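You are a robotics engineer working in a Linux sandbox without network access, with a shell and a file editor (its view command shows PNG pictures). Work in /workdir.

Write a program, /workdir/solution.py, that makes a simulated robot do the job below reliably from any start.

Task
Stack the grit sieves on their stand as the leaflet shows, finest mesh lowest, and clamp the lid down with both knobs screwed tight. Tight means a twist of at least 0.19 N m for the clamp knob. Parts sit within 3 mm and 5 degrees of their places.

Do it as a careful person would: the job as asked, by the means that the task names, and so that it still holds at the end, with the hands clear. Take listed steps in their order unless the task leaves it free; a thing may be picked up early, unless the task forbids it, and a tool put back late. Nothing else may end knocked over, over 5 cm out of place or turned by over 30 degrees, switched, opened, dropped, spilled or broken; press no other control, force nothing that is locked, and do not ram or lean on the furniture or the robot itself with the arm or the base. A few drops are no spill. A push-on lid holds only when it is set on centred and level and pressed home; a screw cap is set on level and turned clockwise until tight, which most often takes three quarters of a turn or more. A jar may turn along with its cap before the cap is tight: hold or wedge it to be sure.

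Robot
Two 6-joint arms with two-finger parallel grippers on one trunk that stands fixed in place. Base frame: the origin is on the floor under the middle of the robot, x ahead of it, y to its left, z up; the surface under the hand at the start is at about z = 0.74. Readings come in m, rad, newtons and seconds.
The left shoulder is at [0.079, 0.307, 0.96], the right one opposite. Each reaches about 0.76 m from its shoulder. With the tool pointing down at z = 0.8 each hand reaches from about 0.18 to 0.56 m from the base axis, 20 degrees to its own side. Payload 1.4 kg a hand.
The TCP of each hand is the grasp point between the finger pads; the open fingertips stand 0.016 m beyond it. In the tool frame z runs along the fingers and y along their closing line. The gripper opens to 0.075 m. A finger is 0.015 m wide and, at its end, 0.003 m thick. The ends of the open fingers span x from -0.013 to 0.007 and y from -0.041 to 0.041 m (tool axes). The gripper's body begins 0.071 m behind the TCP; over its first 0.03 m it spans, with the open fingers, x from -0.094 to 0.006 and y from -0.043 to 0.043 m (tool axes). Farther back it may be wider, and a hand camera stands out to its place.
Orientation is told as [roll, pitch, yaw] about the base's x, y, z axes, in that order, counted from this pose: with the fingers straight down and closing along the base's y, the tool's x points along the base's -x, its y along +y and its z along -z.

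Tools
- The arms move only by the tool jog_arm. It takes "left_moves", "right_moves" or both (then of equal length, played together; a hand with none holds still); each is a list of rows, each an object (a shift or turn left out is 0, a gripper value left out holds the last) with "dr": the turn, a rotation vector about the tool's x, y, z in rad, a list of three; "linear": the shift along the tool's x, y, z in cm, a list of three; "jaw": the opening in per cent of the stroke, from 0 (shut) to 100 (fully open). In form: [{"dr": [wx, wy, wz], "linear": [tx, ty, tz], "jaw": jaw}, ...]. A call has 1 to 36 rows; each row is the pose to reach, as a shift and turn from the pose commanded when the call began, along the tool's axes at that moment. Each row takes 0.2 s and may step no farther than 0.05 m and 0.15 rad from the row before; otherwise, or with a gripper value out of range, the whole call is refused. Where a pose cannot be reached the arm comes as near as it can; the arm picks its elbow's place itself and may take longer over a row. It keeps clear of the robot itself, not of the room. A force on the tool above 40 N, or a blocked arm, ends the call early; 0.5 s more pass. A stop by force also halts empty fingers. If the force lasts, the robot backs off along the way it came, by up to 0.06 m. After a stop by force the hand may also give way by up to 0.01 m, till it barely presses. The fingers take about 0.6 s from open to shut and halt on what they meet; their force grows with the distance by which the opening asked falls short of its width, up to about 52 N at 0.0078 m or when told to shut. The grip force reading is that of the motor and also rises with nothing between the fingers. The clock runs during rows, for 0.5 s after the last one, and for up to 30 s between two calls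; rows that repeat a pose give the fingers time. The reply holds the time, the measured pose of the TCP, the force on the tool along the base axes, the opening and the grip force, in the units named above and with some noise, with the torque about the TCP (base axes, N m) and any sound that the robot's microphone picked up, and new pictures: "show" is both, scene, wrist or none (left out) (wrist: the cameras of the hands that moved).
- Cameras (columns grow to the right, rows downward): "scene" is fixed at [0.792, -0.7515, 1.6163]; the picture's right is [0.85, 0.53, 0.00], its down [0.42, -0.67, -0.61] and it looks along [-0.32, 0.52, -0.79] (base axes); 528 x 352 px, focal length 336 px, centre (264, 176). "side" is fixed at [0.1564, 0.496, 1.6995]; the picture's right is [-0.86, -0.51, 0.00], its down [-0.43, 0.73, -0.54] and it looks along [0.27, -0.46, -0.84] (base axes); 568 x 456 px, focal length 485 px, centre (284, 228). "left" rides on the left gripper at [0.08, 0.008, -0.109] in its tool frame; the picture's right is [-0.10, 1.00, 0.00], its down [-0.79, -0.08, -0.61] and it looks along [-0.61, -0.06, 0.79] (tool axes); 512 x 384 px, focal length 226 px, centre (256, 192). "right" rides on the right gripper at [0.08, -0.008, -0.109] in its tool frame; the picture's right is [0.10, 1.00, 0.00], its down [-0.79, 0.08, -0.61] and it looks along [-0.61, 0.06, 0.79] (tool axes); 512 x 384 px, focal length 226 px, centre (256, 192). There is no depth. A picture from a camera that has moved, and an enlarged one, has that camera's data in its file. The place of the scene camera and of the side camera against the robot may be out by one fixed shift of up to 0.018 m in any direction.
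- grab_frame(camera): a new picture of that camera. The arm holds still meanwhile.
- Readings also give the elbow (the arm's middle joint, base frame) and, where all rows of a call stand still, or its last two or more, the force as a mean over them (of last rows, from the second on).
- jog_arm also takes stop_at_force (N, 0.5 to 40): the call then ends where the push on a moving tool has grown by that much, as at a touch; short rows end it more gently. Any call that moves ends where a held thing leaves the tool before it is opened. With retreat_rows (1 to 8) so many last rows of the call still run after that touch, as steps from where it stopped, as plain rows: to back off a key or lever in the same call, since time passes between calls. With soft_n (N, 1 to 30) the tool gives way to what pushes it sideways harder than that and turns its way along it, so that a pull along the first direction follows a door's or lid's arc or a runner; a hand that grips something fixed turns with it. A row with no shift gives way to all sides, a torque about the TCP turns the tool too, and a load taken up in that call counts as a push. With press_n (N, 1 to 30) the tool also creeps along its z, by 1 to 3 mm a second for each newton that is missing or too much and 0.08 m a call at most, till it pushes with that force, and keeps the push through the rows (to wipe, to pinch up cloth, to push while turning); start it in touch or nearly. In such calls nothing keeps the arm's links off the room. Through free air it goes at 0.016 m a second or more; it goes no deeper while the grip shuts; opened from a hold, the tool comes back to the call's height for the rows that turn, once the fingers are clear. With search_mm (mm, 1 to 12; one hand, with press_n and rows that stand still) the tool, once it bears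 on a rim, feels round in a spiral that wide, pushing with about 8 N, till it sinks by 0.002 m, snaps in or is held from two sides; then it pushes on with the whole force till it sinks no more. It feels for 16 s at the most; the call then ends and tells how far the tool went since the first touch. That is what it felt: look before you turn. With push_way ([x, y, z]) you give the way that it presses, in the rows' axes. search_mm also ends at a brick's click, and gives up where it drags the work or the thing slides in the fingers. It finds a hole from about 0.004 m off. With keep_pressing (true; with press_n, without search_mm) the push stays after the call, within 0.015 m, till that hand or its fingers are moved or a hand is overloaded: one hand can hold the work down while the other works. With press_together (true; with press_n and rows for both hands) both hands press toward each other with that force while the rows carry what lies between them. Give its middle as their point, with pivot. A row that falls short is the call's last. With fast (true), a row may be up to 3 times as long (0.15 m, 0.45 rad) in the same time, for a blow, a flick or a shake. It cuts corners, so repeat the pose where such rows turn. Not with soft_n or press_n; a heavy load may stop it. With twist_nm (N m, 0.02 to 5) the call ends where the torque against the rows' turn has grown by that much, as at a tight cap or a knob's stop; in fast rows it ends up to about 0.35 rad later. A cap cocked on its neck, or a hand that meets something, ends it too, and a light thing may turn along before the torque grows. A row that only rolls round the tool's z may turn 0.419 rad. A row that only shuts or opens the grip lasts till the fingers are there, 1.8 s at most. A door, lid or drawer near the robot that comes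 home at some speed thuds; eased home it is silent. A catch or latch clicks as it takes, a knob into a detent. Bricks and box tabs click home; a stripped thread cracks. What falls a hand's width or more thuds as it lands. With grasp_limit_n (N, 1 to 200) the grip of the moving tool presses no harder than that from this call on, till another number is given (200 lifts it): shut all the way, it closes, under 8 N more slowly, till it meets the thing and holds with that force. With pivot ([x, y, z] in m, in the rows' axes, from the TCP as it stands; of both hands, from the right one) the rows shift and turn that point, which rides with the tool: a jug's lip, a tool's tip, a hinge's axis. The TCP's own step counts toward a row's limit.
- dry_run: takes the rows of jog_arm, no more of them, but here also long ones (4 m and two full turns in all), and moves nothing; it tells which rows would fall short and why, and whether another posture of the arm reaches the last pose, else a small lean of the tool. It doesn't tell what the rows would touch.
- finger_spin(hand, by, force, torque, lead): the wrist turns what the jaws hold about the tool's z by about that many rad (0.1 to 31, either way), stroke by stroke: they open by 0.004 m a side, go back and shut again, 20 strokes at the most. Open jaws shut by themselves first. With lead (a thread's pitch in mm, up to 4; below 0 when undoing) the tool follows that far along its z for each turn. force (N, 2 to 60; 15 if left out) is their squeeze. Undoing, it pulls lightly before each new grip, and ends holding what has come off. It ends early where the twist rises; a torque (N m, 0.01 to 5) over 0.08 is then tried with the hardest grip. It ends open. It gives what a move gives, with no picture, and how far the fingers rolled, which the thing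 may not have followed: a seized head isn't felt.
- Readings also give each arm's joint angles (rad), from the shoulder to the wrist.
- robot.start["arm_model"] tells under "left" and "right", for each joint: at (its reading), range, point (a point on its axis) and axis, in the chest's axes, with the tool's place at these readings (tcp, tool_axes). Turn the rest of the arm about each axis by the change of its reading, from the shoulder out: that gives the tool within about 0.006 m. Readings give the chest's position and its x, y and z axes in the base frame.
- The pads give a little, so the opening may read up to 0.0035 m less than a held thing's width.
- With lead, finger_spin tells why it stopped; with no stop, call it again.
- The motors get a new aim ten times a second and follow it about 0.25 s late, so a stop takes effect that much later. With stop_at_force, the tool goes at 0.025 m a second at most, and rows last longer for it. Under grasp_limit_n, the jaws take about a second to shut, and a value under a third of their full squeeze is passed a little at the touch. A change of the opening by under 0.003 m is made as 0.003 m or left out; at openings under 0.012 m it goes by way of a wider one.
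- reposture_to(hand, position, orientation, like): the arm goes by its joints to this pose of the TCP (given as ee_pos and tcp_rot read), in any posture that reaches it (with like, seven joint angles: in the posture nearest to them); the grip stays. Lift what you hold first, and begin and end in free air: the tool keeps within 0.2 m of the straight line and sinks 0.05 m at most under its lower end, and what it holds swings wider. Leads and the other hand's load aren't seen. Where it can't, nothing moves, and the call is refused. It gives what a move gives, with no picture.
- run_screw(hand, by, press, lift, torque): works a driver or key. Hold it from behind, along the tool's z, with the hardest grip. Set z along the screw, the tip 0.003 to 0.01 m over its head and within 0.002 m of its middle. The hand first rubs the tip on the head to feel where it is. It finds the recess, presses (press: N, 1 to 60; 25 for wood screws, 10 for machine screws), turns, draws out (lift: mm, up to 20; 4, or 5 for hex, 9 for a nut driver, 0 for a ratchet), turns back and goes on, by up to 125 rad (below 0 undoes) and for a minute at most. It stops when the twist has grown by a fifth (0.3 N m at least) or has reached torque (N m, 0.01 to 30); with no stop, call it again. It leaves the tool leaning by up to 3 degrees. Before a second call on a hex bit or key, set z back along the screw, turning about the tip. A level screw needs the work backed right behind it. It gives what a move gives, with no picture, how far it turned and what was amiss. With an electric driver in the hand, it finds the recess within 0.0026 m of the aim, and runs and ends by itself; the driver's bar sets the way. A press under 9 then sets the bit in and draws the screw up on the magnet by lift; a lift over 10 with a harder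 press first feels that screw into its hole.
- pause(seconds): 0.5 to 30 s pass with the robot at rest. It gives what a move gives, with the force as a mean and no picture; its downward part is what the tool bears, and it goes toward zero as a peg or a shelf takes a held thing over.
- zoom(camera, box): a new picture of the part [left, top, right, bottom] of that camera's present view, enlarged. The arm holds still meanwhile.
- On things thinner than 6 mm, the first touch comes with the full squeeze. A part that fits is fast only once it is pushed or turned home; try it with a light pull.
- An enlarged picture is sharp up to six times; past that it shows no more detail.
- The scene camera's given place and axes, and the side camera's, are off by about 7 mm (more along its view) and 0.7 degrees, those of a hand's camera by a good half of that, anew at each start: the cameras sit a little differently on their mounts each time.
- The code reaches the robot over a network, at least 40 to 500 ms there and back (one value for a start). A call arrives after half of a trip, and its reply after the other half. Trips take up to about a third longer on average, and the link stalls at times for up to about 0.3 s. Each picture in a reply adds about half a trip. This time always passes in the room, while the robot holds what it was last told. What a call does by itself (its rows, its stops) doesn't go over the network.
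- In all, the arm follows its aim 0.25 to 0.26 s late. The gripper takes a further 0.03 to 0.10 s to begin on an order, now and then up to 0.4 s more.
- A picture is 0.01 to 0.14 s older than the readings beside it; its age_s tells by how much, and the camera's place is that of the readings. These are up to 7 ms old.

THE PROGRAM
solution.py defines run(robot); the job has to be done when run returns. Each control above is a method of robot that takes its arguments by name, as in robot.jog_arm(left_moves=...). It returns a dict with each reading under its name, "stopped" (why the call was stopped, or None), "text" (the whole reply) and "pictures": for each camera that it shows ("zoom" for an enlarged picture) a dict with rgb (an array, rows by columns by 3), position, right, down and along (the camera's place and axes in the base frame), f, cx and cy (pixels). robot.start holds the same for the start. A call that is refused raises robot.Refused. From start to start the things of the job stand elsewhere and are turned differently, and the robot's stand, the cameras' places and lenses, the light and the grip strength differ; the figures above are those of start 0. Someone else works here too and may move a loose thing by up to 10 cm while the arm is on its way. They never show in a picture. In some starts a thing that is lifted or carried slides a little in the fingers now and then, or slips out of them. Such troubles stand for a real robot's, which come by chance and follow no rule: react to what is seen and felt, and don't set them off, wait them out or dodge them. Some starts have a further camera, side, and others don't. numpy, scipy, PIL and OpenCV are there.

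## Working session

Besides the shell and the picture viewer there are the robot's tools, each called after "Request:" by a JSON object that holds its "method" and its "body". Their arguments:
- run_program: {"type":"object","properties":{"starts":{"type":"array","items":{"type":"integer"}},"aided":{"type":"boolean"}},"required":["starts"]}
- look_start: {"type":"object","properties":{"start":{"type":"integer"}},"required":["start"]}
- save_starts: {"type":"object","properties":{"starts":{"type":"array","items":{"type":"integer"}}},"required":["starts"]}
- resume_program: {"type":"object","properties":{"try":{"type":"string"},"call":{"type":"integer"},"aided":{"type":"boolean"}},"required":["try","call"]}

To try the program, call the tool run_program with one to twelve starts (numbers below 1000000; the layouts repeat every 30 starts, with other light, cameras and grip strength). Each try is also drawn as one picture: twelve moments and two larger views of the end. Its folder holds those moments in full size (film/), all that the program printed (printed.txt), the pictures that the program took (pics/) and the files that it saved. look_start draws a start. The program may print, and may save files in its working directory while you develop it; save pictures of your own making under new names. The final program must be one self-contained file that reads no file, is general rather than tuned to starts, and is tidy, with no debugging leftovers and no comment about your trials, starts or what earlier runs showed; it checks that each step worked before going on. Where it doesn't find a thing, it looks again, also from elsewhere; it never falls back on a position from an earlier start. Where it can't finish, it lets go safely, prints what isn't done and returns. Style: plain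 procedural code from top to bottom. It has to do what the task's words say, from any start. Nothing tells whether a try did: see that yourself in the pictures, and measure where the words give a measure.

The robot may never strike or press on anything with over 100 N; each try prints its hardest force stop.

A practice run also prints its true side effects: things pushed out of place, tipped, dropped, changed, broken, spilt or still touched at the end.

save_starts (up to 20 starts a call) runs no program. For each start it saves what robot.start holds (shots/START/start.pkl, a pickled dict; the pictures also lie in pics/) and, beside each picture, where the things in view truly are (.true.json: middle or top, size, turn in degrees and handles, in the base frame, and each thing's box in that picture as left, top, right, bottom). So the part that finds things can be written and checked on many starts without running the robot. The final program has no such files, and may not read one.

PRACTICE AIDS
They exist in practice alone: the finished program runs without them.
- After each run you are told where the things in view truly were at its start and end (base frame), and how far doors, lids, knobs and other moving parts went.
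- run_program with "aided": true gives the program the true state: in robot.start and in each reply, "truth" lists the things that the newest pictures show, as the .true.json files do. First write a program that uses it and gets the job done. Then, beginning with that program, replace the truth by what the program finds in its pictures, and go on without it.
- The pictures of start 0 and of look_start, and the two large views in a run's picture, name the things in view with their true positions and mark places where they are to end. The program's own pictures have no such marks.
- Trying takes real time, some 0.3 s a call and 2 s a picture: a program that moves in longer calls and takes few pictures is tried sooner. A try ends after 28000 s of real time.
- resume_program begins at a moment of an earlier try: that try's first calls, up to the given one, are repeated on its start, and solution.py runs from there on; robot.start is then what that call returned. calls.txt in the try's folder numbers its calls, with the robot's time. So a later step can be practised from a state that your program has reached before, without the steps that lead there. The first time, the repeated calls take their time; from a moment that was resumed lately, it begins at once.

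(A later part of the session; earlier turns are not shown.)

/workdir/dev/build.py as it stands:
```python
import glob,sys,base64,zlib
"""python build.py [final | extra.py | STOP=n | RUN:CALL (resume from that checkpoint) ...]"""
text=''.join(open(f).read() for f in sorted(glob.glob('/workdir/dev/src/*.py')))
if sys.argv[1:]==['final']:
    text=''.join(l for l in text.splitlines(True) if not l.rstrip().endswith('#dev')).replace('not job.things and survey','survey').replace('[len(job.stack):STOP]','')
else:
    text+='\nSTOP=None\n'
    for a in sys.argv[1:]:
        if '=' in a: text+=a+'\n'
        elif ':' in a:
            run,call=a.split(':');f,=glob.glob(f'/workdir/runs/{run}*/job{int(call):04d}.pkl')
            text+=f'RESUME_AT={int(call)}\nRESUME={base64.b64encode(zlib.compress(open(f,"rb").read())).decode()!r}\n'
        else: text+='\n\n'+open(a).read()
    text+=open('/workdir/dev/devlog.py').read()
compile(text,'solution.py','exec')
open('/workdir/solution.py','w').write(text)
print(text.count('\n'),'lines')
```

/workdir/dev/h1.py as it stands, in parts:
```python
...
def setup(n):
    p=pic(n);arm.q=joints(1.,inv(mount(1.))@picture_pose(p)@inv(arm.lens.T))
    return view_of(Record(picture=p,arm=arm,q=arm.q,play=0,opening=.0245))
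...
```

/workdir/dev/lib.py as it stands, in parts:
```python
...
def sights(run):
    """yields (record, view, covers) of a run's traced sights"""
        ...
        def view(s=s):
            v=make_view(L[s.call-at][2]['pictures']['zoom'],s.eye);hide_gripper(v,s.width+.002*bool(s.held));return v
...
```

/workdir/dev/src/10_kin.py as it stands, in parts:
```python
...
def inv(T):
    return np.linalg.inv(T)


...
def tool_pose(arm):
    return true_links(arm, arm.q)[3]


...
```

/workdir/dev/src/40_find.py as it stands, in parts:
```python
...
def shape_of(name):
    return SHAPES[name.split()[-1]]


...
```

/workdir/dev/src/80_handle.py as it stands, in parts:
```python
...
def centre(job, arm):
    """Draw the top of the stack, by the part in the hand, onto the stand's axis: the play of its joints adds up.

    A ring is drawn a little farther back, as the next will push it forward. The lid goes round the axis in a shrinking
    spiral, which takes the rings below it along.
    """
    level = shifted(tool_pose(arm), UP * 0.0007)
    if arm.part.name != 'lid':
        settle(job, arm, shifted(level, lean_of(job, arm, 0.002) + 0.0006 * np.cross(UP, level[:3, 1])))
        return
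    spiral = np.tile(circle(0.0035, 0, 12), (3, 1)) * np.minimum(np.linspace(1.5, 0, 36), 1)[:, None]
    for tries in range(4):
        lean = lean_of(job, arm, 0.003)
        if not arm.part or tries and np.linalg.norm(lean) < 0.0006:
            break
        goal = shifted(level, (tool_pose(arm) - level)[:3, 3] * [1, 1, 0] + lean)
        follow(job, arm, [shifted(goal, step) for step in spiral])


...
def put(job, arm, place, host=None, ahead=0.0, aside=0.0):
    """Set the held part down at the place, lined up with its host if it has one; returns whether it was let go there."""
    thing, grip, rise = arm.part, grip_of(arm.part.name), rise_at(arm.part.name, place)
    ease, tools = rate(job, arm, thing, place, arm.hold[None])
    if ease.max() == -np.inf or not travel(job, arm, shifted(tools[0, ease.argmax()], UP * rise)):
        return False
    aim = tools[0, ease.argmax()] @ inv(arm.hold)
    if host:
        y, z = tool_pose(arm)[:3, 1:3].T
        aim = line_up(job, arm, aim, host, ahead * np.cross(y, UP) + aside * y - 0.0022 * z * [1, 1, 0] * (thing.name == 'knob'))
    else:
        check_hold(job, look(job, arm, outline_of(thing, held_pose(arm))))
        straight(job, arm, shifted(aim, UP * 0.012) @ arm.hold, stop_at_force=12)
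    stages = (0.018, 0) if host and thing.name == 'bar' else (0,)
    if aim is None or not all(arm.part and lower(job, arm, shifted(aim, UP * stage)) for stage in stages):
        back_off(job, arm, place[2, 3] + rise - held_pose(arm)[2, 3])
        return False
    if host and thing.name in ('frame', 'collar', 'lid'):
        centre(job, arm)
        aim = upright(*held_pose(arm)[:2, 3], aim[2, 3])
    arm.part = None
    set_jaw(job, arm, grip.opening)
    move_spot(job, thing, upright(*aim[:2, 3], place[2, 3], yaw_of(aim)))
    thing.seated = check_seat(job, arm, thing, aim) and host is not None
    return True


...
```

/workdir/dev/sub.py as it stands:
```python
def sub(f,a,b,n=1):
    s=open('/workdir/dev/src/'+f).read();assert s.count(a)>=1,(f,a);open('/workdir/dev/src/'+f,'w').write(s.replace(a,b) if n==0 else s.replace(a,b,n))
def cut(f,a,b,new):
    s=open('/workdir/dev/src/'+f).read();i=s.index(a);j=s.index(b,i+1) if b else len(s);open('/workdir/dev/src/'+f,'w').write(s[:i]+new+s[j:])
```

```bash
cd /workdir/dev; export OMP_NUM_THREADS=1; cat > h5.py <<'EOF'
__name__='x';exec(open('/workdir/dev/h1.py').read())
for n in [n for n in ns if 404<=n<=554]:
    setup(n);T=tool_pose(arm);print(n,'%.1f'%np.degrees(np.arccos(-T[2,2])),np.round(1000*T[:3,3],1),end=' | ')
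EOF
python h5.py; cat > h4.py <<'EOF'
from lib import *
import lib
"""logged sights with the present code and an older one"""
OLD=dict(vars(lib));exec(open('/workdir/dev/src_bak10/30_vision.py').read(),OLD)
n=0;ch=0
for d in sorted(sum([glob.glob(f'/workdir/runs/{r}*') for r in sys.argv[2:]],[])):
    run=d.split('/')[-1]
    if not os.path.exists(d+'/sights.pkl'): continue
    for i,s in enumerate(sights(run)):
        if not s.fit or (s.name!='bar' and i%int(sys.argv[1])) or s.sds==(0.003,0.002,0.01) or run=='034_start159' and s.call>430: continue
        v=s.view();f,o=(L(v,shape_of(s.name),inv(s.camera)@s.T,*s.sds,s.cov,**s.options) for L in(locate,OLD['locate']));n+=1
        if o and (not f or abs(f.score-o.score)>.02 or np.linalg.norm((f.T-o.T)[:3,3])>.0005):
            ch+=1;print(run[:3],run[9:],s.call,s.no,s.name,'held',s.held,'slid' if s.options else '','old %.2f'%o.score,np.round(1000*(s.camera@o.T-s.T)[:3,3],1),'new',f and '%.2f'%f.score,f and np.round(1000*(s.camera@f.T-s.T)[:3,3],1),flush=True)
print(n,ch)
EOF
timeout 560 python h4.py 3 034 > /tmp/h4a.txt & timeout 560 python h4.py 3 033 > /tmp/h4b.txt; wait; echo; wc -l /tmp/h4?.txt; cat /tmp/h4a.txt /tmp/h4b.txt | head -60
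```

```text
40 0.8533372445291583
404 43.2 [310.3  12.6 824. ] | 408 43.6 [ 440.7   66.5 1045.3] | 410 43.6 [ 468.4   50.  1023. ] | 414 44.2 [ 469.2   49.9 1013.1] | 417 45.0 [ 469.2   52.2 1004.4] | 422 44.1 [ 447.2   72.2 1040.9] | 425 44.5 [ 470.5   49.7 1026.8] | 429 44.6 [ 469.1   54.  1013.6] | 434 44.5 [ 470.3   53.1 1015.8] | 436 44.3 [ 468.6   52.2 1012.3] | 439 44.8 [ 471.    51.2 1017. ] | 443 44.5 [ 469.    52.2 1012.3] | 445 44.5 [ 468.9   52.6 1002.9] | 450 57.6 [ 469.    42.9 1042.1] | 452 57.5 [ 470.    41.1 1020. ] | 457 57.9 [ 466.2   39.5 1015. ] | 460 57.8 [ 467.4   37.8 1012. ] | 462 57.9 [ 467.2   38.1 1002. ] | 465 61.1 [470.9  48.1 991.6] | 470 57.1 [ 468.6   38.6 1041. ] | 472 57.1 [ 466.5   39.9 1020.9] | 476 58.0 [ 465.3   42.4 1012.5] | 478 58.0 [ 465.3   42.4 1012.5] | 481 57.8 [ 466.7   40.9 1012.6] | 484 58.0 [ 466.6   41.8 1002.4] | 487 60.8 [469.6  49.3 991.3] | 492 57.0 [ 474.    59.5 1018. ] | 494 57.8 [ 469.1   41.3 1021.2] | 497 58.1 [ 468.    43.4 1013. ] | 500 57.4 [ 468.7   42.9 1011.6] | 504 57.9 [ 470.1   40.8 1011.8] | 507 58.6 [ 469.2   40.2 1002.1] | 509 62.7 [ 473.7   48.6 1002.8] | 515 57.4 [ 477.2   61.1 1020. ] | 517 57.4 [ 469.8   37.7 1024. ] | 520 57.6 [ 467.2   48.  1011.8] | 523 57.9 [ 469.8   45.5 1015.9] | 527 58.1 [ 469.6   46.4 1012.1] | 529 58.3 [ 470.    46.9 1003.2] | 531 59.7 [468.1  51.6 990.2] | 536 58.1 [ 471.8   45.9 1021.1] | 538 57.7 [ 468.4   46.5 1022.8] | 541 58.0 [ 468.9   43.  1012.9] | 544 59.0 [ 468.1   44.8 1002.3] | 548 58.8 [ 391.9  135.5 1028.6] | 551 58.7 [393.2 136.6 986.4] | 554 59.6 [395.3 138.1 993.6] | 
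   8 /tmp/h4a.txt
  53 /tmp/h4b.txt
  61 total
034 166 400 205 bar held bar slid old 0.75 [1.1 1.3 4.1] new 0.68 [0.1 0.1 0. ]
034 167 341 174 bar held bar slid old 0.92 [ 1.   4.1 -1.9] new 0.72 [ 0.4  0.  -0.3]
034 167 352 182 bar held bar slid old 0.90 [ 1.   4.  -1.9] new 0.60 [-0.4  0.1  0. ]
034 169 467 237 stand held knob slid old 0.70 [0.9 0.2 0.6] new 0.57 [0.9 0.2 0.6]
034 174 401 207 stand held knob slid old 0.81 [-0.2 -0.9  0.3] new 0.75 [-0.2 -0.9  0.3]
034 182 508 213 stand held knob slid old 0.85 [0.7 0.2 1.3] new 0.62 [0.  0.2 0. ]
034 182 512 216 stand held knob slid old 0.79 [0.7 0.1 1.3] new 0.65 [0.7 0.1 1.3]
1076 7
033 142 181 78 frame held yellow insert  old 0.55 [ 0.7  0.2 -1.5] new 0.53 [ 0.7  0.3 -1.3]
033 143 324 162 collar held lid  old 0.67 [ 2.9  0.  -0.2] new 0.60 [ 2.9  0.  -0.2]
033 144 444 243 stand held knob slid old 0.60 [ 0.4 -0.3  1.3] new 0.51 [-0.3 -0.1  0.1]
033 148 217 57 frame held frame  old 0.54 [0.6 2.7 0.2] new 0.51 [0.6 2.7 0.2]
033 148 342 117 stand held frame  old 0.56 [4.8 2.1 1.2] new 0.52 [4.8 2.1 1.2]
033 148 503 189 bar held bar  old 0.64 [ 1.  -1.5  0.8] new 0.51 [ 1.  -1.5  0.8]
033 148 503 190 bar held bar slid old 0.52 [-3.  -0.   1.5] new 0.42 [-3.2 -0.1  1.2]
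033 148 522 196 bar held bar slid old 0.66 [-0.1 -1.3  5. ] new 0.67 [-0.3 -1.2  6. ]
033 148 526 198 bar held bar slid old 0.57 [-0.   2.2  3.6] new 0.36 [-0.1  2.2  3.7]
033 148 530 199 bar held bar  old 0.60 [ 0.8  3.4 -1.1] new 0.51 [ 0.8  3.4 -1.1]
033 148 530 200 bar held bar slid old 0.59 [ 0.2  3.7 -3.9] new 0.32 [ 0.3  3.7 -4. ]
033 148 548 208 bar held bar  old 0.61 [ 0.  -0.1  0.9] new 0.50 [ 0.  -0.1  0.9]
033 148 568 217 bar held bar  old 0.60 [2.4 2.5 2. ] new 0.54 [2.4 2.5 2. ]
033 148 578 221 bar held bar slid old 0.62 [ 0.4 -0.6  4.9] new 0.49 [ 0.4 -0.6  4.9]
033 148 582 222 bar held bar  old 0.58 [1.3 0.1 1.2] new 0.56 [-0.   0.2 -0. ]
033 148 582 223 bar held bar slid old 0.59 [ 0.6 -0.5  6.1] new 0.47 [ 0.6 -0.2  5.2]
033 148 586 224 bar held bar  old 0.63 [3.6 2.7 1.2] new 0.57 [3.6 2.7 1.2]
033 148 601 229 bar held bar  old 0.56 [2.  0.  1.2] new 0.45 [2.  0.  1.2]
033 148 606 232 bar held bar slid old 0.32 [-0.1  0.1  0.5] new 0.19 [  0.5 -13.5   9.5]
033 148 654 253 bar held bar slid old 0.62 [-0.1  0.4 -1. ] new 0.46 [-0.1  0.4 -1. ]
033 148 658 254 bar held bar  old 0.69 [-0.7  2.3 -0. ] new 0.63 [-0.7  2.3 -0. ]
033 148 658 255 bar held bar slid old 0.69 [-0.2  2.3  1.8] new 0.63 [-0.2  2.3  1.8]
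033 148 663 256 bar held bar  old 0.75 [-1.   0.6 -0.1] new 0.71 [0.2 0.5 0. ]
033 148 663 257 bar held bar slid old 0.74 [-0.3  0.6 -2.7] new 0.68 [-0.3  0.6 -2.7]
033 148 671 260 bar held bar  old 0.71 [-1.3 -1.9  0.2] new 0.55 [-1.3 -1.9  0.2]
033 148 671 261 bar held bar slid old 0.61 [ 0.1 -2.2  0.5] new 0.49 [ 0.1 -2.2  0.5]
033 148 675 263 bar held bar slid old 0.56 [ 0.6 -7.3  4.7] new 0.29 [ 0.4 -7.   4.8]
033 148 678 265 bar held bar slid old 0.54 [ 0.2 -7.4  5.5] new 0.47 [-0.1  6.3 -0.2]
033 148 690 269 bar held bar  old 0.54 [ 1.2 -8.2  0. ] new 0.43 [0.7 0.9 0. ]
033 148 696 274 bar held bar slid old 0.51 [-0.2  0.4  0.7] new 0.48 [-0.2  0.4  0.7]
033 148 699 275 bar held bar  old 0.78 [-2.2 -0.6 -0. ] new 0.69 [-2.2 -0.6 -0. ]
033 148 699 276 bar held bar slid old 0.53 [-0.1 -0.7 -0.7] new 0.51 [-0.1 -0.7 -0.7]
033 148 711 280 bar held bar  old 0.81 [-2.  -0.2  0.1] new 0.76 [-0.9 -0.4  0. ]
033 148 714 282 bar held bar  old 0.78 [-2.5  0.5  0. ] new 0.68 [-2.5  0.5  0. ]
033 148 714 283 bar held bar slid old 0.53 [-0.1  0.3  0.3] new 0.49 [-0.1  0.3  0.3]
033 148 729 290 bar held bar slid old 0.43 [ 0.2 -0.  -3. ] new 0.42 [ 0.1  0.  -1.8]
033 148 745 296 bar held bar  old 0.58 [-2.7 -0.2  0. ] new 0.36 [-2.7 -0.2  0. ]
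033 148 748 298 bar held bar  old 0.49 [-0.8  0.2 -0. ] new 0.37 [-0.8  0.2 -0. ]
033 148 778 313 bar held bar slid old 0.57 [ 0.1 -0.  -1.6] new 0.55 [ 0.1 -0.  -1.6]
033 148 784 316 bar held bar  old 0.85 [-0.9 -0.7  0.3] new 0.72 [-0.9 -0.7  0.3]
033 148 784 317 bar held bar slid old 0.57 [ 0.5 -0.1  0.1] new 0.53 [ 0.5 -0.1  0.1]
033 148 787 318 bar held bar  old 0.81 [ 1.4 -4.1  0.3] new 0.58 [ 1.4 -4.1  0.3]
033 148 787 319 bar held bar slid old 0.62 [ 2.5 -3.3  2.6] new 0.51 [ 2.5 -3.3  2.6]
033 148 820 324 bar held bar  old 0.78 [-1.   0.1 -1.4] new 0.49 [-1.   0.1 -1.4]
033 148 838 331 bar held bar  old 0.70 [-0.4 -0.  -0.5] new 0.54 [-0.4 -0.  -0.5]
033 148 838 332 bar held bar slid old 0.41 [-0.3  0.5  3.2] new 0.42 [0.3 8.6 0.6]
033 148 841 334 bar held bar slid old 0.64 [-0.3  0.  -0.3] new 0.45 [-0.3  0.  -0.3]
033 152 417 210 bar held bar slid old 0.16 [ 0.1 -1.   0.7] new 0.09 [ 0.  -5.8 -6.6]
033 152 423 214 bar held bar slid old 0.19 [ -0.8 -11.5   2.9] new 0.13 [-1.  -7.9  2.1]
033 152 428 216 bar held bar slid old 0.15 [-0.1 -3.5  1.5] new 0.08 [-0.1 -3.4  1.4]
033 152 442 223 bar held bar slid old 0.20 [-0.2 -3.6  1.5] new 0.14 [-0.2 -3.6  1.5]
033 152 444 225 bar held bar slid old 0.19 [  0.2 -10.3  -0.5] new 0.11 [  0.2 -10.3  -0.5]
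```

```bash
cd /workdir/dev; python - <<'EOF'
from sub import *
sub('80_handle.py',"if host and thing.name in ('frame', 'collar', 'lid'):","if host and host is not job.stand:")
sub('80_handle.py',"A ring is drawn a little farther back, as the next will push it forward. The lid goes round the axis in a shrinking\n    spiral, which takes the rings below it along.","A ring or insert is drawn a little farther back, as the next part will push it forward. The lid goes round the axis in\n    a shrinking spiral, which takes the rings below it along.")
EOF
python build.py; df -h /workdir | tail -1
```

```text
1804 lines
/dev/vda        252G  7.1G   75G   9% /
```

Request:
{"method": "run_program", "body": {"starts": [227,228,242,248,249,251,254,255,256,257,265,268], "aided": true}}

```text
start 227: the program ran to its end; ended at 1384 s after 705 calls; force stops 0; side effects: none; picture: runs/039_start227/film.png
truly, at the start (base frame, m): sieve stand middle [0.487, 0.142, 0.863], turned -102.0 degrees; catch pan middle [0.259, 0.265, 0.757], turned -90.0 degrees; sieve frame middle [0.396, 0.327, 0.758], turned 166.0 degrees; red mesh insert middle [0.307, -0.288, 0.752], turned 154.0 degrees; sieve frame middle [0.526, 0.463, 0.758], turned -89.0 degrees; yellow mesh insert middle [0.262, -0.093, 0.752], turned -88.0 degrees; sieve frame middle [0.581, 0.617, 0.758], turned 95.0 degrees; green mesh insert middle [0.523, -0.11, 0.752], turned 1.0 degrees; sieve frame middle [0.275, 0.401, 0.758], turned 3.0 degrees; blue mesh insert middle [0.407, -0.079, 0.752], turned 85.0 degrees; filling collar middle [0.3, 0.586, 0.762], turned -74.0 degrees; sieve lid middle [0.606, -0.261, 0.755], turned -76.0 degrees; clamp bar middle [0.293, 0.107, 0.746],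 turned -79.0 degrees; clamp knob middle [0.454, -0.282, 0.747], turned 123.0 degrees; clamp knob middle [0.327, -0.166, 0.747], turned 175.0 degrees
truly, at the end (base frame, m): sieve stand middle [0.486, 0.142, 0.863], turned -103.0 degrees; catch pan middle [0.486, 0.143, 0.773], turned -129.0 degrees; sieve frame middle [0.485, 0.143, 0.8], turned 118.0 degrees; red mesh insert middle [0.486, 0.143, 0.802], turned -168.0 degrees; sieve frame middle [0.486, 0.143, 0.828], turned 173.0 degrees; yellow mesh insert middle [0.485, 0.143, 0.83], turned -44.0 degrees; sieve frame middle [0.486, 0.143, 0.884], turned 32.0 degrees; green mesh insert middle [0.485, 0.142, 0.858], turned 4.0 degrees; sieve frame middle [0.486, 0.142, 0.856], turned -116.0 degrees; blue mesh insert middle [0.485, 0.143, 0.886], turned 109.0 degrees; filling collar middle [0.485, 0.143, 0.916], turned -175.0 degrees; sieve lid middle [0.486, 0.143, 0.945], turned -31.0 degrees; clamp bar middle [0.485, 0.143, 0.967], turned -103.0 degrees; clamp knob middle [0.469, 0.066, 0.98], turned 142.0 degrees; clamp knob middle [0.503, 0.218, 0.98], turned -162.0 degrees
A knob bears a twist of 0.38 N m.
A knob bears a twist of 0.34 N m.
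The sieves are stacked and clamped.

start 228: the program ran to its end; ended at 1593 s after 801 calls; force stops 0; side effects: none; picture: runs/039_start228/film.png
truly, at the start (base frame, m): sieve stand middle [0.557, 0.003, 0.863], turned -95.0 degrees; catch pan middle [0.374, 0.168, 0.757], turned 71.0 degrees; sieve frame middle [0.488, 0.187, 0.758], turned -88.0 degrees; red mesh insert middle [0.575, -0.167, 0.752], turned 162.0 degrees; sieve frame middle [0.5, 0.326, 0.758], turned -119.0 degrees; yellow mesh insert middle [0.457, -0.18, 0.752], turned 142.0 degrees; sieve frame middle [0.647, 0.399, 0.758], turned -164.0 degrees; green mesh insert middle [0.33, -0.179, 0.752], turned 15.0 degrees; sieve frame middle [0.3, 0.282, 0.758], turned -179.0 degrees; blue mesh insert middle [0.54, -0.291, 0.752], turned 89.0 degrees; filling collar middle [0.368, 0.446, 0.762], turned 91.0 degrees; sieve lid middle [0.505, -0.405, 0.755], turned 46.0 degrees; clamp bar middle [0.374, -0.029, 0.746], turned -38.0 degrees; clamp knob middle [0.355, -0.431, 0.747], turned -145.0 degrees; clamp knob middle [0.372, -0.346, 0.747], turned 141.0 degrees
truly, at the end (base frame, m): sieve stand middle [0.557, 0.003, 0.863], turned -95.0 degrees; catch pan middle [0.558, 0.004, 0.773], turned 79.0 degrees; sieve frame middle [0.557, 0.004, 0.8], turned -135.0 degrees; red mesh insert middle [0.557, 0.004, 0.802], turned 143.0 degrees; sieve frame middle [0.557, 0.003, 0.828], turned -179.0 degrees; yellow mesh insert middle [0.556, 0.003, 0.83], turned 180.0 degrees; sieve frame middle [0.556, 0.002, 0.884], turned 152.0 degrees; green mesh insert middle [0.555, 0.003, 0.858], turned 59.0 degrees; sieve frame middle [0.556, 0.003, 0.856], turned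 132.0 degrees; blue mesh insert middle [0.555, 0.002, 0.886], turned 108.0 degrees; filling collar middle [0.556, 0.002, 0.916], turned 30.0 degrees; sieve lid middle [0.557, 0.002, 0.945], turned 84.0 degrees; clamp bar middle [0.557, 0.004, 0.967], turned 85.0 degrees; clamp knob middle [0.551, -0.074, 0.98], turned -118.0 degrees; clamp knob middle [0.564, 0.081, 0.98], turned -165.0 degrees
A knob bears a twist of 0.43 N m.
A knob bears a twist of 0.34 N m.
The sieves are stacked and clamped.

start 242: the program ran to its end; ended at 551 s after 398 calls; force stops 0; side effects: none; picture: runs/039_start242/film.png
truly, at the start (base frame, m): sieve stand middle [0.496, -0.2, 0.863], turned -90.0 degrees; catch pan middle [0.334, -0.02, 0.757], turned -22.0 degrees; sieve frame middle [0.344, -0.192, 0.758], turned 44.0 degrees; red mesh insert middle [0.546, -0.416, 0.752], turned -68.0 degrees; sieve frame middle [0.497, 0.058, 0.758], turned -150.0 degrees; yellow mesh insert middle [0.411, -0.541, 0.752], turned -8.0 degrees; sieve frame middle [0.702, 0.251, 0.758], turned 146.0 degrees; green mesh insert middle [0.419, -0.418, 0.752], turned 102.0 degrees; sieve frame middle [0.358, 0.099, 0.758], turned 5.0 degrees; blue mesh insert middle [0.618, -0.535, 0.752], turned 121.0 degrees; filling collar middle [0.429, 0.215, 0.762], turned 14.0 degrees; sieve lid middle [0.554, -0.69, 0.755], turned 116.0 degrees; clamp bar middle [0.651, -0.216, 0.746], turned 100.0 degrees; clamp knob middle [0.3, -0.413, 0.747], turned 75.0 degrees; clamp knob middle [0.524, -0.542, 0.747], turned 38.0 degrees
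truly, at the end (base frame, m): sieve stand middle [0.496, -0.2, 0.863], turned -90.0 degrees; catch pan middle [0.496, -0.201, 0.773], turned -32.0 degrees; sieve frame middle [0.495, -0.201, 0.8], turned 55.0 degrees; red mesh insert middle [0.496, -0.201, 0.802], turned -54.0 degrees; sieve frame middle [0.495, -0.2, 0.828], turned -123.0 degrees; yellow mesh insert middle [0.494, -0.2, 0.83], turned 30.0 degrees; sieve frame middle [0.497, -0.2, 0.884], turned 94.0 degrees; green mesh insert middle [0.496, -0.2, 0.858], turned 127.0 degrees; sieve frame middle [0.496, -0.2, 0.856], turned 17.0 degrees; blue mesh insert middle [0.496, -0.201, 0.886], turned 160.0 degrees; filling collar middle [0.497, -0.199, 0.916], turned -29.0 degrees; sieve lid middle [0.496, -0.2, 0.945], turned 169.0 degrees; clamp bar middle [0.651, -0.216, 0.746], turned 100.0 degrees; clamp knob middle [0.3, -0.413, 0.747], turned 75.0 degrees; clamp knob middle [0.524, -0.542, 0.747], turned 38.0 degrees
Not done, could not seat the bar. Left to do: seat the bar, seat the knob, seat the knob, tighten the knobs.

start 248: the program ran to its end; ended at 1393 s after 709 calls; force stops 0; side effects: none; picture: runs/039_start248/film.png
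truly, at the start (base frame, m): sieve stand middle [0.486, 0.125, 0.863], turned -115.0 degrees; catch pan middle [0.379, 0.33, 0.757], turned -82.0 degrees; sieve frame middle [0.529, 0.31, 0.758], turned 79.0 degrees; red mesh insert middle [0.267, -0.054, 0.752], turned 34.0 degrees; sieve frame middle [0.437, 0.452, 0.758], turned -82.0 degrees; yellow mesh insert middle [0.3, -0.235, 0.752], turned -87.0 degrees; sieve frame middle [0.317, 0.516, 0.758], turned -177.0 degrees; green mesh insert middle [0.402, -0.071, 0.752], turned 152.0 degrees; sieve frame middle [0.236, 0.385, 0.758], turned -62.0 degrees; blue mesh insert middle [0.303, -0.357, 0.752], turned -71.0 degrees; filling collar middle [0.404, 0.647, 0.762], turned -94.0 degrees; sieve lid middle [0.53, -0.12, 0.755], turned -162.0 degrees; clamp bar middle [0.296, 0.14, 0.746], turned -86.0 degrees; clamp knob middle [0.578, -0.259, 0.747], turned -52.0 degrees; clamp knob middle [0.421, -0.268, 0.747], turned -166.0 degrees; leaflet middle [0.699, 0.096, 0.873], turned -90.0 degrees
truly, at the end (base frame, m): sieve stand middle [0.486, 0.125, 0.863], turned -115.0 degrees; catch pan middle [0.486, 0.126, 0.773], turned -103.0 degrees; sieve frame middle [0.486, 0.126, 0.8], turned 86.0 degrees; red mesh insert middle [0.485, 0.125, 0.802], turned 72.0 degrees; sieve frame middle [0.485, 0.125, 0.828], turned -81.0 degrees; yellow mesh insert middle [0.485, 0.126, 0.83], turned -41.0 degrees; sieve frame middle [0.485, 0.125, 0.884], turned -164.0 degrees; green mesh insert middle [0.485, 0.124, 0.858], turned 175.0 degrees; sieve frame middle [0.486, 0.125, 0.856], turned 35.0 degrees; blue mesh insert middle [0.484, 0.124, 0.886], turned -4.0 degrees; filling collar middle [0.485, 0.124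, 0.916], turned -129.0 degrees; sieve lid middle [0.485, 0.124, 0.945], turned -147.0 degrees; clamp bar middle [0.485, 0.125, 0.967], turned -115.0 degrees; clamp knob middle [0.519, 0.196, 0.98], turned 2.0 degrees; clamp knob middle [0.452, 0.055, 0.98], turned -143.0 degrees
A knob bears a twist of 0.31 N m.
A knob bears a twist of 0.34 N m.
The sieves are stacked and clamped.

start 249: the program ran to its end; ended at 1520 s after 714 calls; force stops 0; side effects: none; picture: runs/039_start249/film.png
truly, at the start (base frame, m): sieve stand middle [0.468, 0.135, 0.863], turned -88.0 degrees; catch pan middle [0.31, 0.234, 0.757], turned -108.0 degrees; sieve frame middle [0.283, 0.071, 0.758], turned -79.0 degrees; red mesh insert middle [0.604, 0.049, 0.752], turned -15.0 degrees; sieve frame middle [0.485, 0.358, 0.758], turned -142.0 degrees; yellow mesh insert middle [0.352, -0.219, 0.752], turned -177.0 degrees; sieve frame middle [0.606, 0.538, 0.758], turned 119.0 degrees; green mesh insert middle [0.302, -0.103, 0.752], turned 139.0 degrees; sieve frame middle [0.341, 0.372, 0.758], turned -24.0 degrees; blue mesh insert middle [0.367, -0.369, 0.752], turned -124.0 degrees; filling collar middle [0.387, 0.498, 0.762], turned 110.0 degrees; sieve lid middle [0.522, -0.34, 0.755], turned 165.0 degrees; clamp bar middle [0.545, -0.103, 0.746], turned -154.0 degrees; clamp knob middle [0.445, -0.011, 0.747], turned 98.0 degrees; clamp knob middle [0.608, -0.242, 0.747], turned -32.0 degrees
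truly, at the end (base frame, m): sieve stand middle [0.467, 0.135, 0.863], turned -88.0 degrees; catch pan middle [0.468, 0.136, 0.773], turned -117.0 degrees; sieve frame middle [0.468, 0.136, 0.8], turned -89.0 degrees; red mesh insert middle [0.467, 0.136, 0.802], turned -30.0 degrees; sieve frame middle [0.467, 0.136, 0.828], turned 154.0 degrees; yellow mesh insert middle [0.466, 0.136, 0.83], turned -125.0 degrees; sieve frame middle [0.469, 0.136, 0.884], turned 65.0 degrees; green mesh insert middle [0.469, 0.136, 0.858], turned 108.0 degrees; sieve frame middle [0.468, 0.136, 0.856], turned -98.0 degrees; blue mesh insert middle [0.469, 0.136, 0.886], turned -60.0 degrees; filling collar middle [0.468, 0.135, 0.916], turned 36.0 degrees; sieve lid middle [0.468, 0.136, 0.945], turned -143.0 degrees; clamp bar middle [0.468, 0.136, 0.967], turned -88.0 degrees; clamp knob middle [0.47, 0.057, 0.98], turned 15.0 degrees; clamp knob middle [0.465, 0.213, 0.98], turned 27.0 degrees
A knob bears a twist of 0.33 N m.
A knob bears a twist of 0.37 N m.
The sieves are stacked and clamped.

start 251: the program ran to its end; ended at 1680 s after 1019 calls; force stops 0; side effects: none; picture: runs/039_start251/film.png
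truly, at the start (base frame, m): sieve stand middle [0.488, 0.104, 0.863], turned -87.0 degrees; catch pan middle [0.301, -0.007, 0.757], turned 103.0 degrees; sieve frame middle [0.447, 0.289, 0.758], turned -115.0 degrees; red mesh insert middle [0.613, -0.091, 0.752], turned 58.0 degrees; sieve frame middle [0.58, 0.414, 0.758], turned 73.0 degrees; yellow mesh insert middle [0.621, 0.077, 0.752], turned -106.0 degrees; sieve frame middle [0.363, 0.421, 0.758], turned -86.0 degrees; green mesh insert middle [0.314, 0.17, 0.752], turned -172.0 degrees; sieve frame middle [0.322, 0.282, 0.758], turned 174.0 degrees; blue mesh insert middle [0.348, -0.394, 0.752], turned 155.0 degrees; filling collar middle [0.348, 0.544, 0.762], turned -136.0 degrees; sieve lid middle [0.594, -0.322, 0.755], turned 86.0 degrees; clamp bar middle [0.386, 0.1, 0.746], turned -90.0 degrees; clamp knob middle [0.524, -0.209, 0.747], turned -71.0 degrees; clamp knob middle [0.356, -0.141, 0.747], turned 124.0 degrees
truly, at the end (base frame, m): sieve stand middle [0.487, 0.104, 0.863], turned -86.0 degrees; catch pan middle [0.488, 0.104, 0.773], turned 116.0 degrees; sieve frame middle [0.488, 0.104, 0.8], turned -155.0 degrees; red mesh insert middle [0.489, 0.104, 0.802], turned 50.0 degrees; sieve frame middle [0.487, 0.104, 0.856], turned 3.0 degrees; yellow mesh insert middle [0.487, 0.104, 0.83], turned -144.0 degrees; sieve frame middle [0.488, 0.103, 0.884], turned -177.0 degrees; green mesh insert middle [0.487, 0.104, 0.858], turned -151.0 degrees; sieve frame middle [0.488, 0.104, 0.828], turned 132.0 degrees; blue mesh insert middle [0.488, 0.103, 0.886], turned -136.0 degrees; filling collar middle [0.488, 0.103, 0.916], turned 147.0 degrees; sieve lid middle [0.487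, 0.104, 0.945], turned 131.0 degrees; clamp bar middle [0.488, 0.105, 0.967], turned -87.0 degrees; clamp knob middle [0.483, 0.182, 0.98], turned -28.0 degrees; clamp knob middle [0.492, 0.026, 0.98], turned 102.0 degrees
A knob bears a twist of 0.36 N m.
A knob bears a twist of 0.39 N m.
The sieves are stacked and clamped.

start 254: the program ran to its end; ended at 1517 s after 969 calls; force stops 0; side effects: none; picture: runs/039_start254/film.png
truly, at the start (base frame, m): sieve stand middle [0.5, -0.171, 0.863], turned -160.0 degrees; catch pan middle [0.256, -0.142, 0.757], turned -70.0 degrees; sieve frame middle [0.501, 0.013, 0.758], turned -102.0 degrees; red mesh insert middle [0.424, -0.368, 0.752], turned -95.0 degrees; sieve frame middle [0.557, 0.131, 0.758], turned -99.0 degrees; yellow mesh insert middle [0.421, -0.54, 0.752], turned 149.0 degrees; sieve frame middle [0.602, 0.261, 0.758], turned -177.0 degrees; green mesh insert middle [0.278, -0.453, 0.752], turned 33.0 degrees; sieve frame middle [0.352, 0.094, 0.758], turned -52.0 degrees; blue mesh insert middle [0.564, -0.498, 0.752], turned 146.0 degrees; filling collar middle [0.3, 0.251, 0.762], turned -16.0 degrees; sieve lid middle [0.586, -0.633, 0.755], turned -103.0 degrees; clamp bar middle [0.351, -0.149, 0.746], turned -88.0 degrees; clamp knob middle [0.284, -0.564, 0.747], turned 41.0 degrees; clamp knob middle [0.291, -0.356, 0.747], turned -75.0 degrees; small blue echeveria middle [0.336, 0.721, 0.77], turned -90.0 degrees
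truly, at the end (base frame, m): sieve stand middle [0.5, -0.171, 0.863], turned -160.0 degrees; catch pan middle [0.5, -0.172, 0.773], turned -77.0 degrees; sieve frame middle [0.5, -0.172, 0.8], turned -138.0 degrees; red mesh insert middle [0.5, -0.173, 0.802], turned 19.0 degrees; sieve frame middle [0.5, -0.171, 0.856], turned -132.0 degrees; yellow mesh insert middle [0.501, -0.171, 0.83], turned 104.0 degrees; sieve frame middle [0.5, -0.172, 0.884], turned 147.0 degrees; green mesh insert middle [0.499, -0.171, 0.858], turned 27.0 degrees; sieve frame middle [0.5, -0.171, 0.828], turned -101.0 degrees; blue mesh insert middle [0.499, -0.172, 0.886], turned 118.0 degrees; filling collar middle [0.499, -0.172, 0.916], turned -72.0 degrees; sieve lid middle [0.499, -0.173, 0.945], turned -54.0 degrees; clamp bar middle [0.499, -0.172, 0.967], turned -161.0 degrees; clamp knob middle [0.426, -0.198, 0.98], turned 91.0 degrees; clamp knob middle [0.573, -0.145, 0.98], turned -21.0 degrees; small blue echeveria middle [0.336, 0.721, 0.77], turned -90.0 degrees
The frame slipped out of the fingers.
The lid slipped out of the fingers.
A knob bears a twist of 0.29 N m.
A knob bears a twist of 0.34 N m.
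The sieves are stacked and clamped.

start 255: the program ran to its end; ended at 1779 s after 806 calls; force stops 0; side effects: none; picture: runs/039_start255/film.png
truly, at the start (base frame, m): sieve stand middle [0.579, 0.002, 0.863], turned -87.0 degrees; catch pan middle [0.399, 0.209, 0.757], turned -91.0 degrees; sieve frame middle [0.533, 0.181, 0.758], turned -85.0 degrees; red mesh insert middle [0.565, -0.176, 0.752], turned -76.0 degrees; sieve frame middle [0.571, 0.326, 0.758], turned 73.0 degrees; yellow mesh insert middle [0.4, -0.379, 0.752], turned 104.0 degrees; sieve frame middle [0.49, 0.516, 0.758], turned 33.0 degrees; green mesh insert middle [0.399, -0.191, 0.752], turned -116.0 degrees; sieve frame middle [0.457, 0.039, 0.758], turned 180.0 degrees; blue mesh insert middle [0.524, -0.284, 0.752], turned -103.0 degrees; filling collar middle [0.391, 0.362, 0.762], turned -126.0 degrees; sieve lid middle [0.531, -0.41, 0.755], turned -34.0 degrees; clamp bar middle [0.341, -0.009, 0.746], turned -113.0 degrees; clamp knob middle [0.373, -0.303, 0.747], turned -89.0 degrees; clamp knob middle [0.305, -0.214, 0.747], turned 11.0 degrees
truly, at the end (base frame, m): sieve stand middle [0.579, 0.002, 0.863], turned -87.0 degrees; catch pan middle [0.579, 0.003, 0.773], turned -116.0 degrees; sieve frame middle [0.579, 0.003, 0.828], turned -107.0 degrees; red mesh insert middle [0.578, 0.003, 0.802], turned -91.0 degrees; sieve frame middle [0.578, 0.003, 0.856], turned 28.0 degrees; yellow mesh insert middle [0.578, 0.002, 0.83], turned 134.0 degrees; sieve frame middle [0.578, 0.003, 0.884], turned -6.0 degrees; green mesh insert middle [0.577, 0.002, 0.858], turned -116.0 degrees; sieve frame middle [0.579, 0.003, 0.8], turned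 -175.0 degrees; blue mesh insert middle [0.578, 0.002, 0.886], turned -64.0 degrees; filling collar middle [0.578, 0.002, 0.916], turned 174.0 degrees; sieve lid middle [0.578, 0.003, 0.945], turned 11.0 degrees; clamp bar middle [0.58, 0.003, 0.967], turned -87.0 degrees; clamp knob middle [0.575, 0.08, 0.98], turned -58.0 degrees; clamp knob middle [0.583, -0.075, 0.98], turned -50.0 degrees
A knob bears a twist of 0.42 N m.
A knob bears a twist of 0.33 N m.
The sieves are stacked and clamped.

start 256: the program ran to its end; ended at 1514 s after 756 calls; force stops 0; side effects: none; picture: runs/039_start256/film.png
truly, at the start (base frame, m): sieve stand middle [0.496, 0.1, 0.863], turned -90.0 degrees; catch pan middle [0.35, 0.262, 0.757], turned 52.0 degrees; sieve frame middle [0.491, 0.283, 0.758], turned -87.0 degrees; red mesh insert middle [0.541, -0.093, 0.752], turned -146.0 degrees; sieve frame middle [0.626, 0.365, 0.758], turned -82.0 degrees; yellow mesh insert middle [0.35, 0.1, 0.752], turned 134.0 degrees; sieve frame middle [0.614, 0.523, 0.758], turned -49.0 degrees; green mesh insert middle [0.35, -0.149, 0.752], turned -147.0 degrees; sieve frame middle [0.389, 0.421, 0.758], turned 110.0 degrees; blue mesh insert middle [0.525, -0.256, 0.752], turned 140.0 degrees; filling collar middle [0.458, 0.579, 0.762], turned 41.0 degrees; sieve lid middle [0.352, -0.341, 0.755], turned 138.0 degrees; clamp bar middle [0.597, 0.144, 0.746], turned 88.0 degrees; clamp knob middle [0.433, -0.186, 0.747], turned 173.0 degrees; clamp knob middle [0.329, -0.244, 0.747], turned -175.0 degrees
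truly, at the end (base frame, m): sieve stand middle [0.496, 0.1, 0.863], turned -90.0 degrees; catch pan middle [0.496, 0.099, 0.773], turned -5.0 degrees; sieve frame middle [0.496, 0.1, 0.8], turned -120.0 degrees; red mesh insert middle [0.497, 0.1, 0.802], turned -158.0 degrees; sieve frame middle [0.497, 0.101, 0.828], turned -154.0 degrees; yellow mesh insert middle [0.496, 0.101, 0.83], turned 164.0 degrees; sieve frame middle [0.497, 0.101, 0.884], turned -99.0 degrees; green mesh insert middle [0.496, 0.101, 0.858], turned -92.0 degrees; sieve frame middle [0.497, 0.101, 0.856], turned 35.0 degrees; blue mesh insert middle [0.496, 0.099, 0.886], turned 151.0 degrees; filling collar middle [0.496, 0.101, 0.916], turned -47.0 degrees; sieve lid middle [0.496, 0.1, 0.945], turned -155.0 degrees; clamp bar middle [0.495, 0.101, 0.967], turned -90.0 degrees; clamp knob middle [0.496, 0.178, 0.98], turned -171.0 degrees; clamp knob middle [0.496, 0.022, 0.98], turned -164.0 degrees
A knob bears a twist of 0.33 N m.
A knob bears a twist of 0.37 N m.
The sieves are stacked and clamped.

start 257: the program ran to its end; ended at 618 s after 379 calls; force stops 0; side effects: none; picture: runs/039_start257/film.png
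truly, at the start (base frame, m): sieve stand middle [0.487, 0.143, 0.863], turned -102.0 degrees; catch pan middle [0.259, 0.266, 0.757], turned -90.0 degrees; sieve frame middle [0.395, 0.327, 0.758], turned 166.0 degrees; red mesh insert middle [0.307, -0.288, 0.752], turned 154.0 degrees; sieve frame middle [0.526, 0.463, 0.758], turned -89.0 degrees; yellow mesh insert middle [0.262, -0.092, 0.752], turned -88.0 degrees; sieve frame middle [0.581, 0.617, 0.758], turned 96.0 degrees; green mesh insert middle [0.523, -0.11, 0.752], turned 1.0 degrees; sieve frame middle [0.274, 0.401, 0.758], turned 3.0 degrees; blue mesh insert middle [0.408, -0.079, 0.752], turned 85.0 degrees; filling collar middle [0.3, 0.586, 0.762], turned -74.0 degrees; sieve lid middle [0.606, -0.26, 0.755], turned -76.0 degrees; clamp bar middle [0.293, 0.107, 0.746], turned -79.0 degrees; clamp knob middle [0.454, -0.282, 0.747], turned 123.0 degrees; clamp knob middle [0.327, -0.166, 0.747], turned 175.0 degrees; leaflet middle [0.713, 0.148, 0.873], turned -82.0 degrees
truly, at the end (base frame, m): 
The collar slipped out of the fingers.
Not done, could not seat the collar. Left to do: seat the collar, seat the lid, seat the bar, seat the knob, seat the knob, tighten the knobs.

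start 265: the program ran to its end; ended at 1442 s after 766 calls; force stops 0; side effects: none; picture: runs/039_start265/film.png
truly, at the start (base frame, m): sieve stand middle [0.414, 0.203, 0.863], turned -92.0 degrees; catch pan middle [0.2, 0.356, 0.757], turned -53.0 degrees; sieve frame middle [0.433, 0.37, 0.758], turned -80.0 degrees; red mesh insert middle [0.228, 0.003, 0.752], turned 115.0 degrees; sieve frame middle [0.404, 0.519, 0.758], turned -78.0 degrees; yellow mesh insert middle [0.259, -0.12, 0.752], turned -94.0 degrees; sieve frame middle [0.448, 0.707, 0.758], turned -141.0 degrees; green mesh insert middle [0.384, 0.032, 0.752], turned -146.0 degrees; sieve frame middle [0.273, 0.512, 0.758], turned 119.0 degrees; blue mesh insert middle [0.415, -0.103, 0.752], turned -84.0 degrees; filling collar middle [0.245, 0.673, 0.762], turned -139.0 degrees; sieve lid middle [0.306, -0.24, 0.755], turned -136.0 degrees; clamp bar middle [0.306, 0.235, 0.746], turned -87.0 degrees; clamp knob middle [0.586, -0.036, 0.747], turned -137.0 degrees; clamp knob middle [0.336, -0.054, 0.747], turned -44.0 degrees; leaflet middle [0.667, 0.299, 0.873], turned -74.0 degrees
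truly, at the end (base frame, m): sieve stand middle [0.414, 0.203, 0.863], turned -92.0 degrees; catch pan middle [0.415, 0.202, 0.773], turned 165.0 degrees; sieve frame middle [0.414, 0.203, 0.8], turned 145.0 degrees; red mesh insert middle [0.414, 0.202, 0.802], turned 175.0 degrees; sieve frame middle [0.415, 0.203, 0.828], turned 173.0 degrees; yellow mesh insert middle [0.415, 0.204, 0.83], turned -49.0 degrees; sieve frame middle [0.415, 0.203, 0.884], turned 108.0 degrees; green mesh insert middle [0.415, 0.202, 0.858], turned -123.0 degrees; sieve frame middle [0.415, 0.203, 0.856], turned 9.0 degrees; blue mesh insert middle [0.415, 0.202, 0.886], turned -49.0 degrees; filling collar middle [0.414, 0.202, 0.916], turned 108.0 degrees; sieve lid middle [0.414, 0.203, 0.945], turned -90.0 degrees; clamp bar middle [0.413, 0.203, 0.967], turned 88.0 degrees; clamp knob middle [0.411, 0.125, 0.98], turned -155.0 degrees; clamp knob middle [0.418, 0.281, 0.98], turned -12.0 degrees
A knob bears a twist of 0.29 N m.
A knob bears a twist of 0.35 N m.
The sieves are stacked and clamped.

start 268: the program ran to its end; ended at 1324 s after 701 calls; force stops 0; side effects: none; picture: runs/039_start268/film.png
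truly, at the start (base frame, m): sieve stand middle [0.516, -0.098, 0.863], turned -89.0 degrees; catch pan middle [0.42, 0.075, 0.757], turned -97.0 degrees; sieve frame middle [0.577, 0.068, 0.758], turned 4.0 degrees; red mesh insert middle [0.451, -0.286, 0.752], turned -68.0 degrees; sieve frame middle [0.618, 0.199, 0.758], turned -67.0 degrees; yellow mesh insert middle [0.342, -0.425, 0.752], turned -150.0 degrees; sieve frame middle [0.457, 0.378, 0.758], turned -161.0 degrees; green mesh insert middle [0.464, -0.565, 0.752], turned 108.0 degrees; sieve frame middle [0.301, 0.125, 0.758], turned -100.0 degrees; blue mesh insert middle [0.627, -0.356, 0.752], turned 29.0 degrees; filling collar middle [0.472, 0.241, 0.762], turned -1.0 degrees; sieve lid middle [0.638, -0.583, 0.755], turned 82.0 degrees; clamp bar middle [0.327, -0.104, 0.746], turned 58.0 degrees; clamp knob middle [0.324, -0.243, 0.747], turned 41.0 degrees; clamp knob middle [0.314, -0.323, 0.747], turned 3.0 degrees; small blue echeveria middle [0.386, 0.771, 0.77], turned -90.0 degrees
truly, at the end (base frame, m): sieve stand middle [0.516, -0.098, 0.863], turned -89.0 degrees; catch pan middle [0.516, -0.098, 0.773], turned -114.0 degrees; sieve frame middle [0.516, -0.098, 0.8], turned 9.0 degrees; red mesh insert middle [0.515, -0.097, 0.802], turned -53.0 degrees; sieve frame middle [0.516, -0.098, 0.856], turned -154.0 degrees; yellow mesh insert middle [0.515, -0.098, 0.83], turned -121.0 degrees; sieve frame middle [0.515, -0.098, 0.884], turned 151.0 degrees; sieve frame middle [0.515, -0.097, 0.828], turned -98.0 degrees; blue mesh insert middle [0.514, -0.099, 0.886], turned 53.0 degrees; filling collar middle [0.515, -0.099, 0.916], turned -27.0 degrees; sieve lid middle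 [0.515, -0.098, 0.945], turned 135.0 degrees; clamp bar middle [0.516, -0.099, 0.967], turned -89.0 degrees; clamp knob middle [0.517, -0.176, 0.98], turned 0.0 degrees; clamp knob middle [0.514, -0.02, 0.98], turned 62.0 degrees; small blue echeveria middle [0.386, 0.771, 0.77], turned -90.0 degrees
A knob bears a twist of 0.40 N m.
A knob bears a twist of 0.36 N m.
The sieves are stacked and clamped.
```

```bash
cd /workdir/dev; export OMP_NUM_THREADS=1; python build.py final; python d2.py 039 2>/dev/null; tail -32 ../runs/039_start242/trace.txt | cut -c1-170; python st.py 039_start257 | tail -4 | cut -c1-300; grep -A14 -B8 DROPPED ../runs/039_start257/trace.txt | cut -c1-170
```

```text
1719 lines
385   jog r 5 None {'stop_at_force': 12} err [0.4 -0.1 1.3] F [-0.1 0.6 -0.4] M [-0.04 0.03 -0.03] w 24.7 
387   see lid sc 0.82 sh 0.69 d [-0.1 -0 0] tilt 0.3 sd [0.1 0 0] v0387_163.jpg
387   see lid sc 0.82 sh 0.69 d [-0.1 -0 0] tilt 0.3 sd [0.1 0 0] v0387_164.jpg
387 down [-0.5 0 0.4] tilt 0.346
388   see stand sc 0.37 sh 0.29 d [-0.4 1.1 0.3] tilt 0.2 sd [0.4 0.2 0.1] v0388_165.jpg
388 lean [1.1 0.538 0]
389   jog r 36 None  err [1.5 0.1 0.4] F [-0.8 -1.0 -0.8] M [-0.04 0.02 -0.01] w 24.7 
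390   see stand sc 0.35 sh 0.28 d [-0 1.1 0.3] tilt 0.2 sd [0.4 0.2 0.1] v0390_166.jpg
390 lean [-1.2 -0.325 0]
391   jog r 36 None  err [0.8 -0.5 0] F [-0.9 0.4 -1.9] M [-0.03 -0.03 0] w 24.7 
392   see stand sc 0.35 sh 0.28 d [-0.1 1.0 0.4] tilt 0.3 sd [0.4 0.2 0.1] v0392_167.jpg
392 lean [-0.573 0.077 0]
393   jog r 4 0.04  err [1.2 0.1 0.5] F [-1.4 -0.2 -0.1] M [0 0 -0.01] w 39.8 
394   jog r 4 None  err [0.7 0.3 -0.1] F [-0.2 -0.6 -0.7] M [0 -0.07 0] w 39.8 
396   see lid sc 0.79 sh 0.82 d [-0 0.1 0.2] tilt 0.2 sd [0.1 0 0.1] v0396_168.jpg
396 drag -1 -20.0 left -inf 0.407 0 0 0
396 drag -1 -20.0 right 0.237 0.407 45 30.0 37.5
396 drag -1 -12.0 left -inf 0.212 0 0 0
396 drag -1 -12.0 right 0.237 0.212 45 30.0 37.5
396 drag -1 12.0 left -inf -inf 0 0 0
396 drag -1 12.0 right 0.492 -inf 45 30.0 30.0
396 drag 1 -20.0 left -inf -inf 0 0 0
396 drag 1 -20.0 right -inf -inf 0 0 0
396 drag 1 -12.0 left -inf -inf 0 0 0
396 drag 1 -12.0 right -inf -inf 0 0 0
396 drag 1 12.0 left -inf -1.3 0 0 0
396 drag 1 12.0 right -inf -1.3 0 0 0
396 drag 1 20.0 left -inf -inf 0 0 0
396 drag 1 20.0 right -inf -inf 0 0 0
397   jog r 15 0  err [-4.2 1.6 4.0] F [-1.1 0.4 0] M [0.01 -0.02 0.01] w 0 
398   jog r 22 None  err [5.3 -2.1 -3.6] F [1.1 0.5 0.1] M [-0.05 -0.02 -0.02] w 0 
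398 real time 1016.3 cpu 92.0
 356 collar l20  MOVED(collar 2)
 361 collar l20  MOVED(collar 2)
 366 collar l20  MOVED(collar 1)
 374 collar l20  real time 850.0 cpu 120.3
303   jog l 5 None {'stop_at_force': 12} err [0.1 0.5 0.5] F [-0.6 0.9 1.0] M [-0.03 -0.01 0] w 21.9 
304   jog l 4 0  err [0.2 -0.2 0.1] F [0.5 -0.5 0.6] M [0.01 -0.04 0] w 2.6 
304 width 2.6
305   jog l 9 None  err [0.2 -0.2 -1.4] F [1.2 -0.7 -0.8] M [0.04 -0.02 0.05] w 2.6 
306   see collar sc 0.62 sh 0.86 d [-2.6 -0.5 -0.2] tilt 0.3 sd [0 0.1 0.1] v0306_146.jpg
306   see collar sc 0.62 sh 0.86 d [-2.6 -0.5 -0.2] tilt 0.3 sd [0 0.1 0.1] v0306_147.jpg
307 SOUND heard: thud
307   jog l 22 None  err [-75.4 333.2 -80.1] F [0.9 -0.2 0.5] M [0.01 0.01 -0.01] w 0 stopped in row 5 (left hand): the held thing left the tool; the commanded pose is no
307 DROPPED collar [0.39 0.47 0.889]
308   flat bar 0.281
308 MOVED collar [0.383 0.511] [0.481 0.581 0.738] score 0.386
308 plan collar left stops 0 ease 0.928 0.9 pitch 20.0 off [-0.006 -0.041] to [0.499 0.141 0.894]
309   jog l 7 0.022  err [-0.9 0.4 -0.5] F [-1.7 -0.9 -0.7] M [0 -0.02 -0.02] w 22.0 
310   flat bar -0
311   see collar sc 0.22 sh 1.00 d [-3.7 -4.6 -5.8] tilt 1.6 sd [0.1 0.1 0.2] v0311_148.jpg
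312   jog l 3 None  err [0.8 0 0.5] F [-0.7 -1.8 0.4] M [0 -0.01 0.02] w 22.0 
313   flat bar -0
314   jog l 10 0.075  err [1.9 1.4 1.5] F [0.2 -0.2 -0.7] M [0 -0.01 0.01] w 75.0 
316   flat bar 0.0638
316   flat bar 0
316 MOVED collar [0.472 0.578] [0.467 0.572 0.735] score 0.331
316 plan collar left stops 0 ease 0.928 0.9 pitch 20.0 off [-0.006 -0.041] to [0.499 0.141 0.894]
317   jog l 10 0.022  err [-0.8 -1.4 -0.9] F [-1.2 -0.9 1.0] M [0.01 -0.01 -0.03] w 22.2 
```

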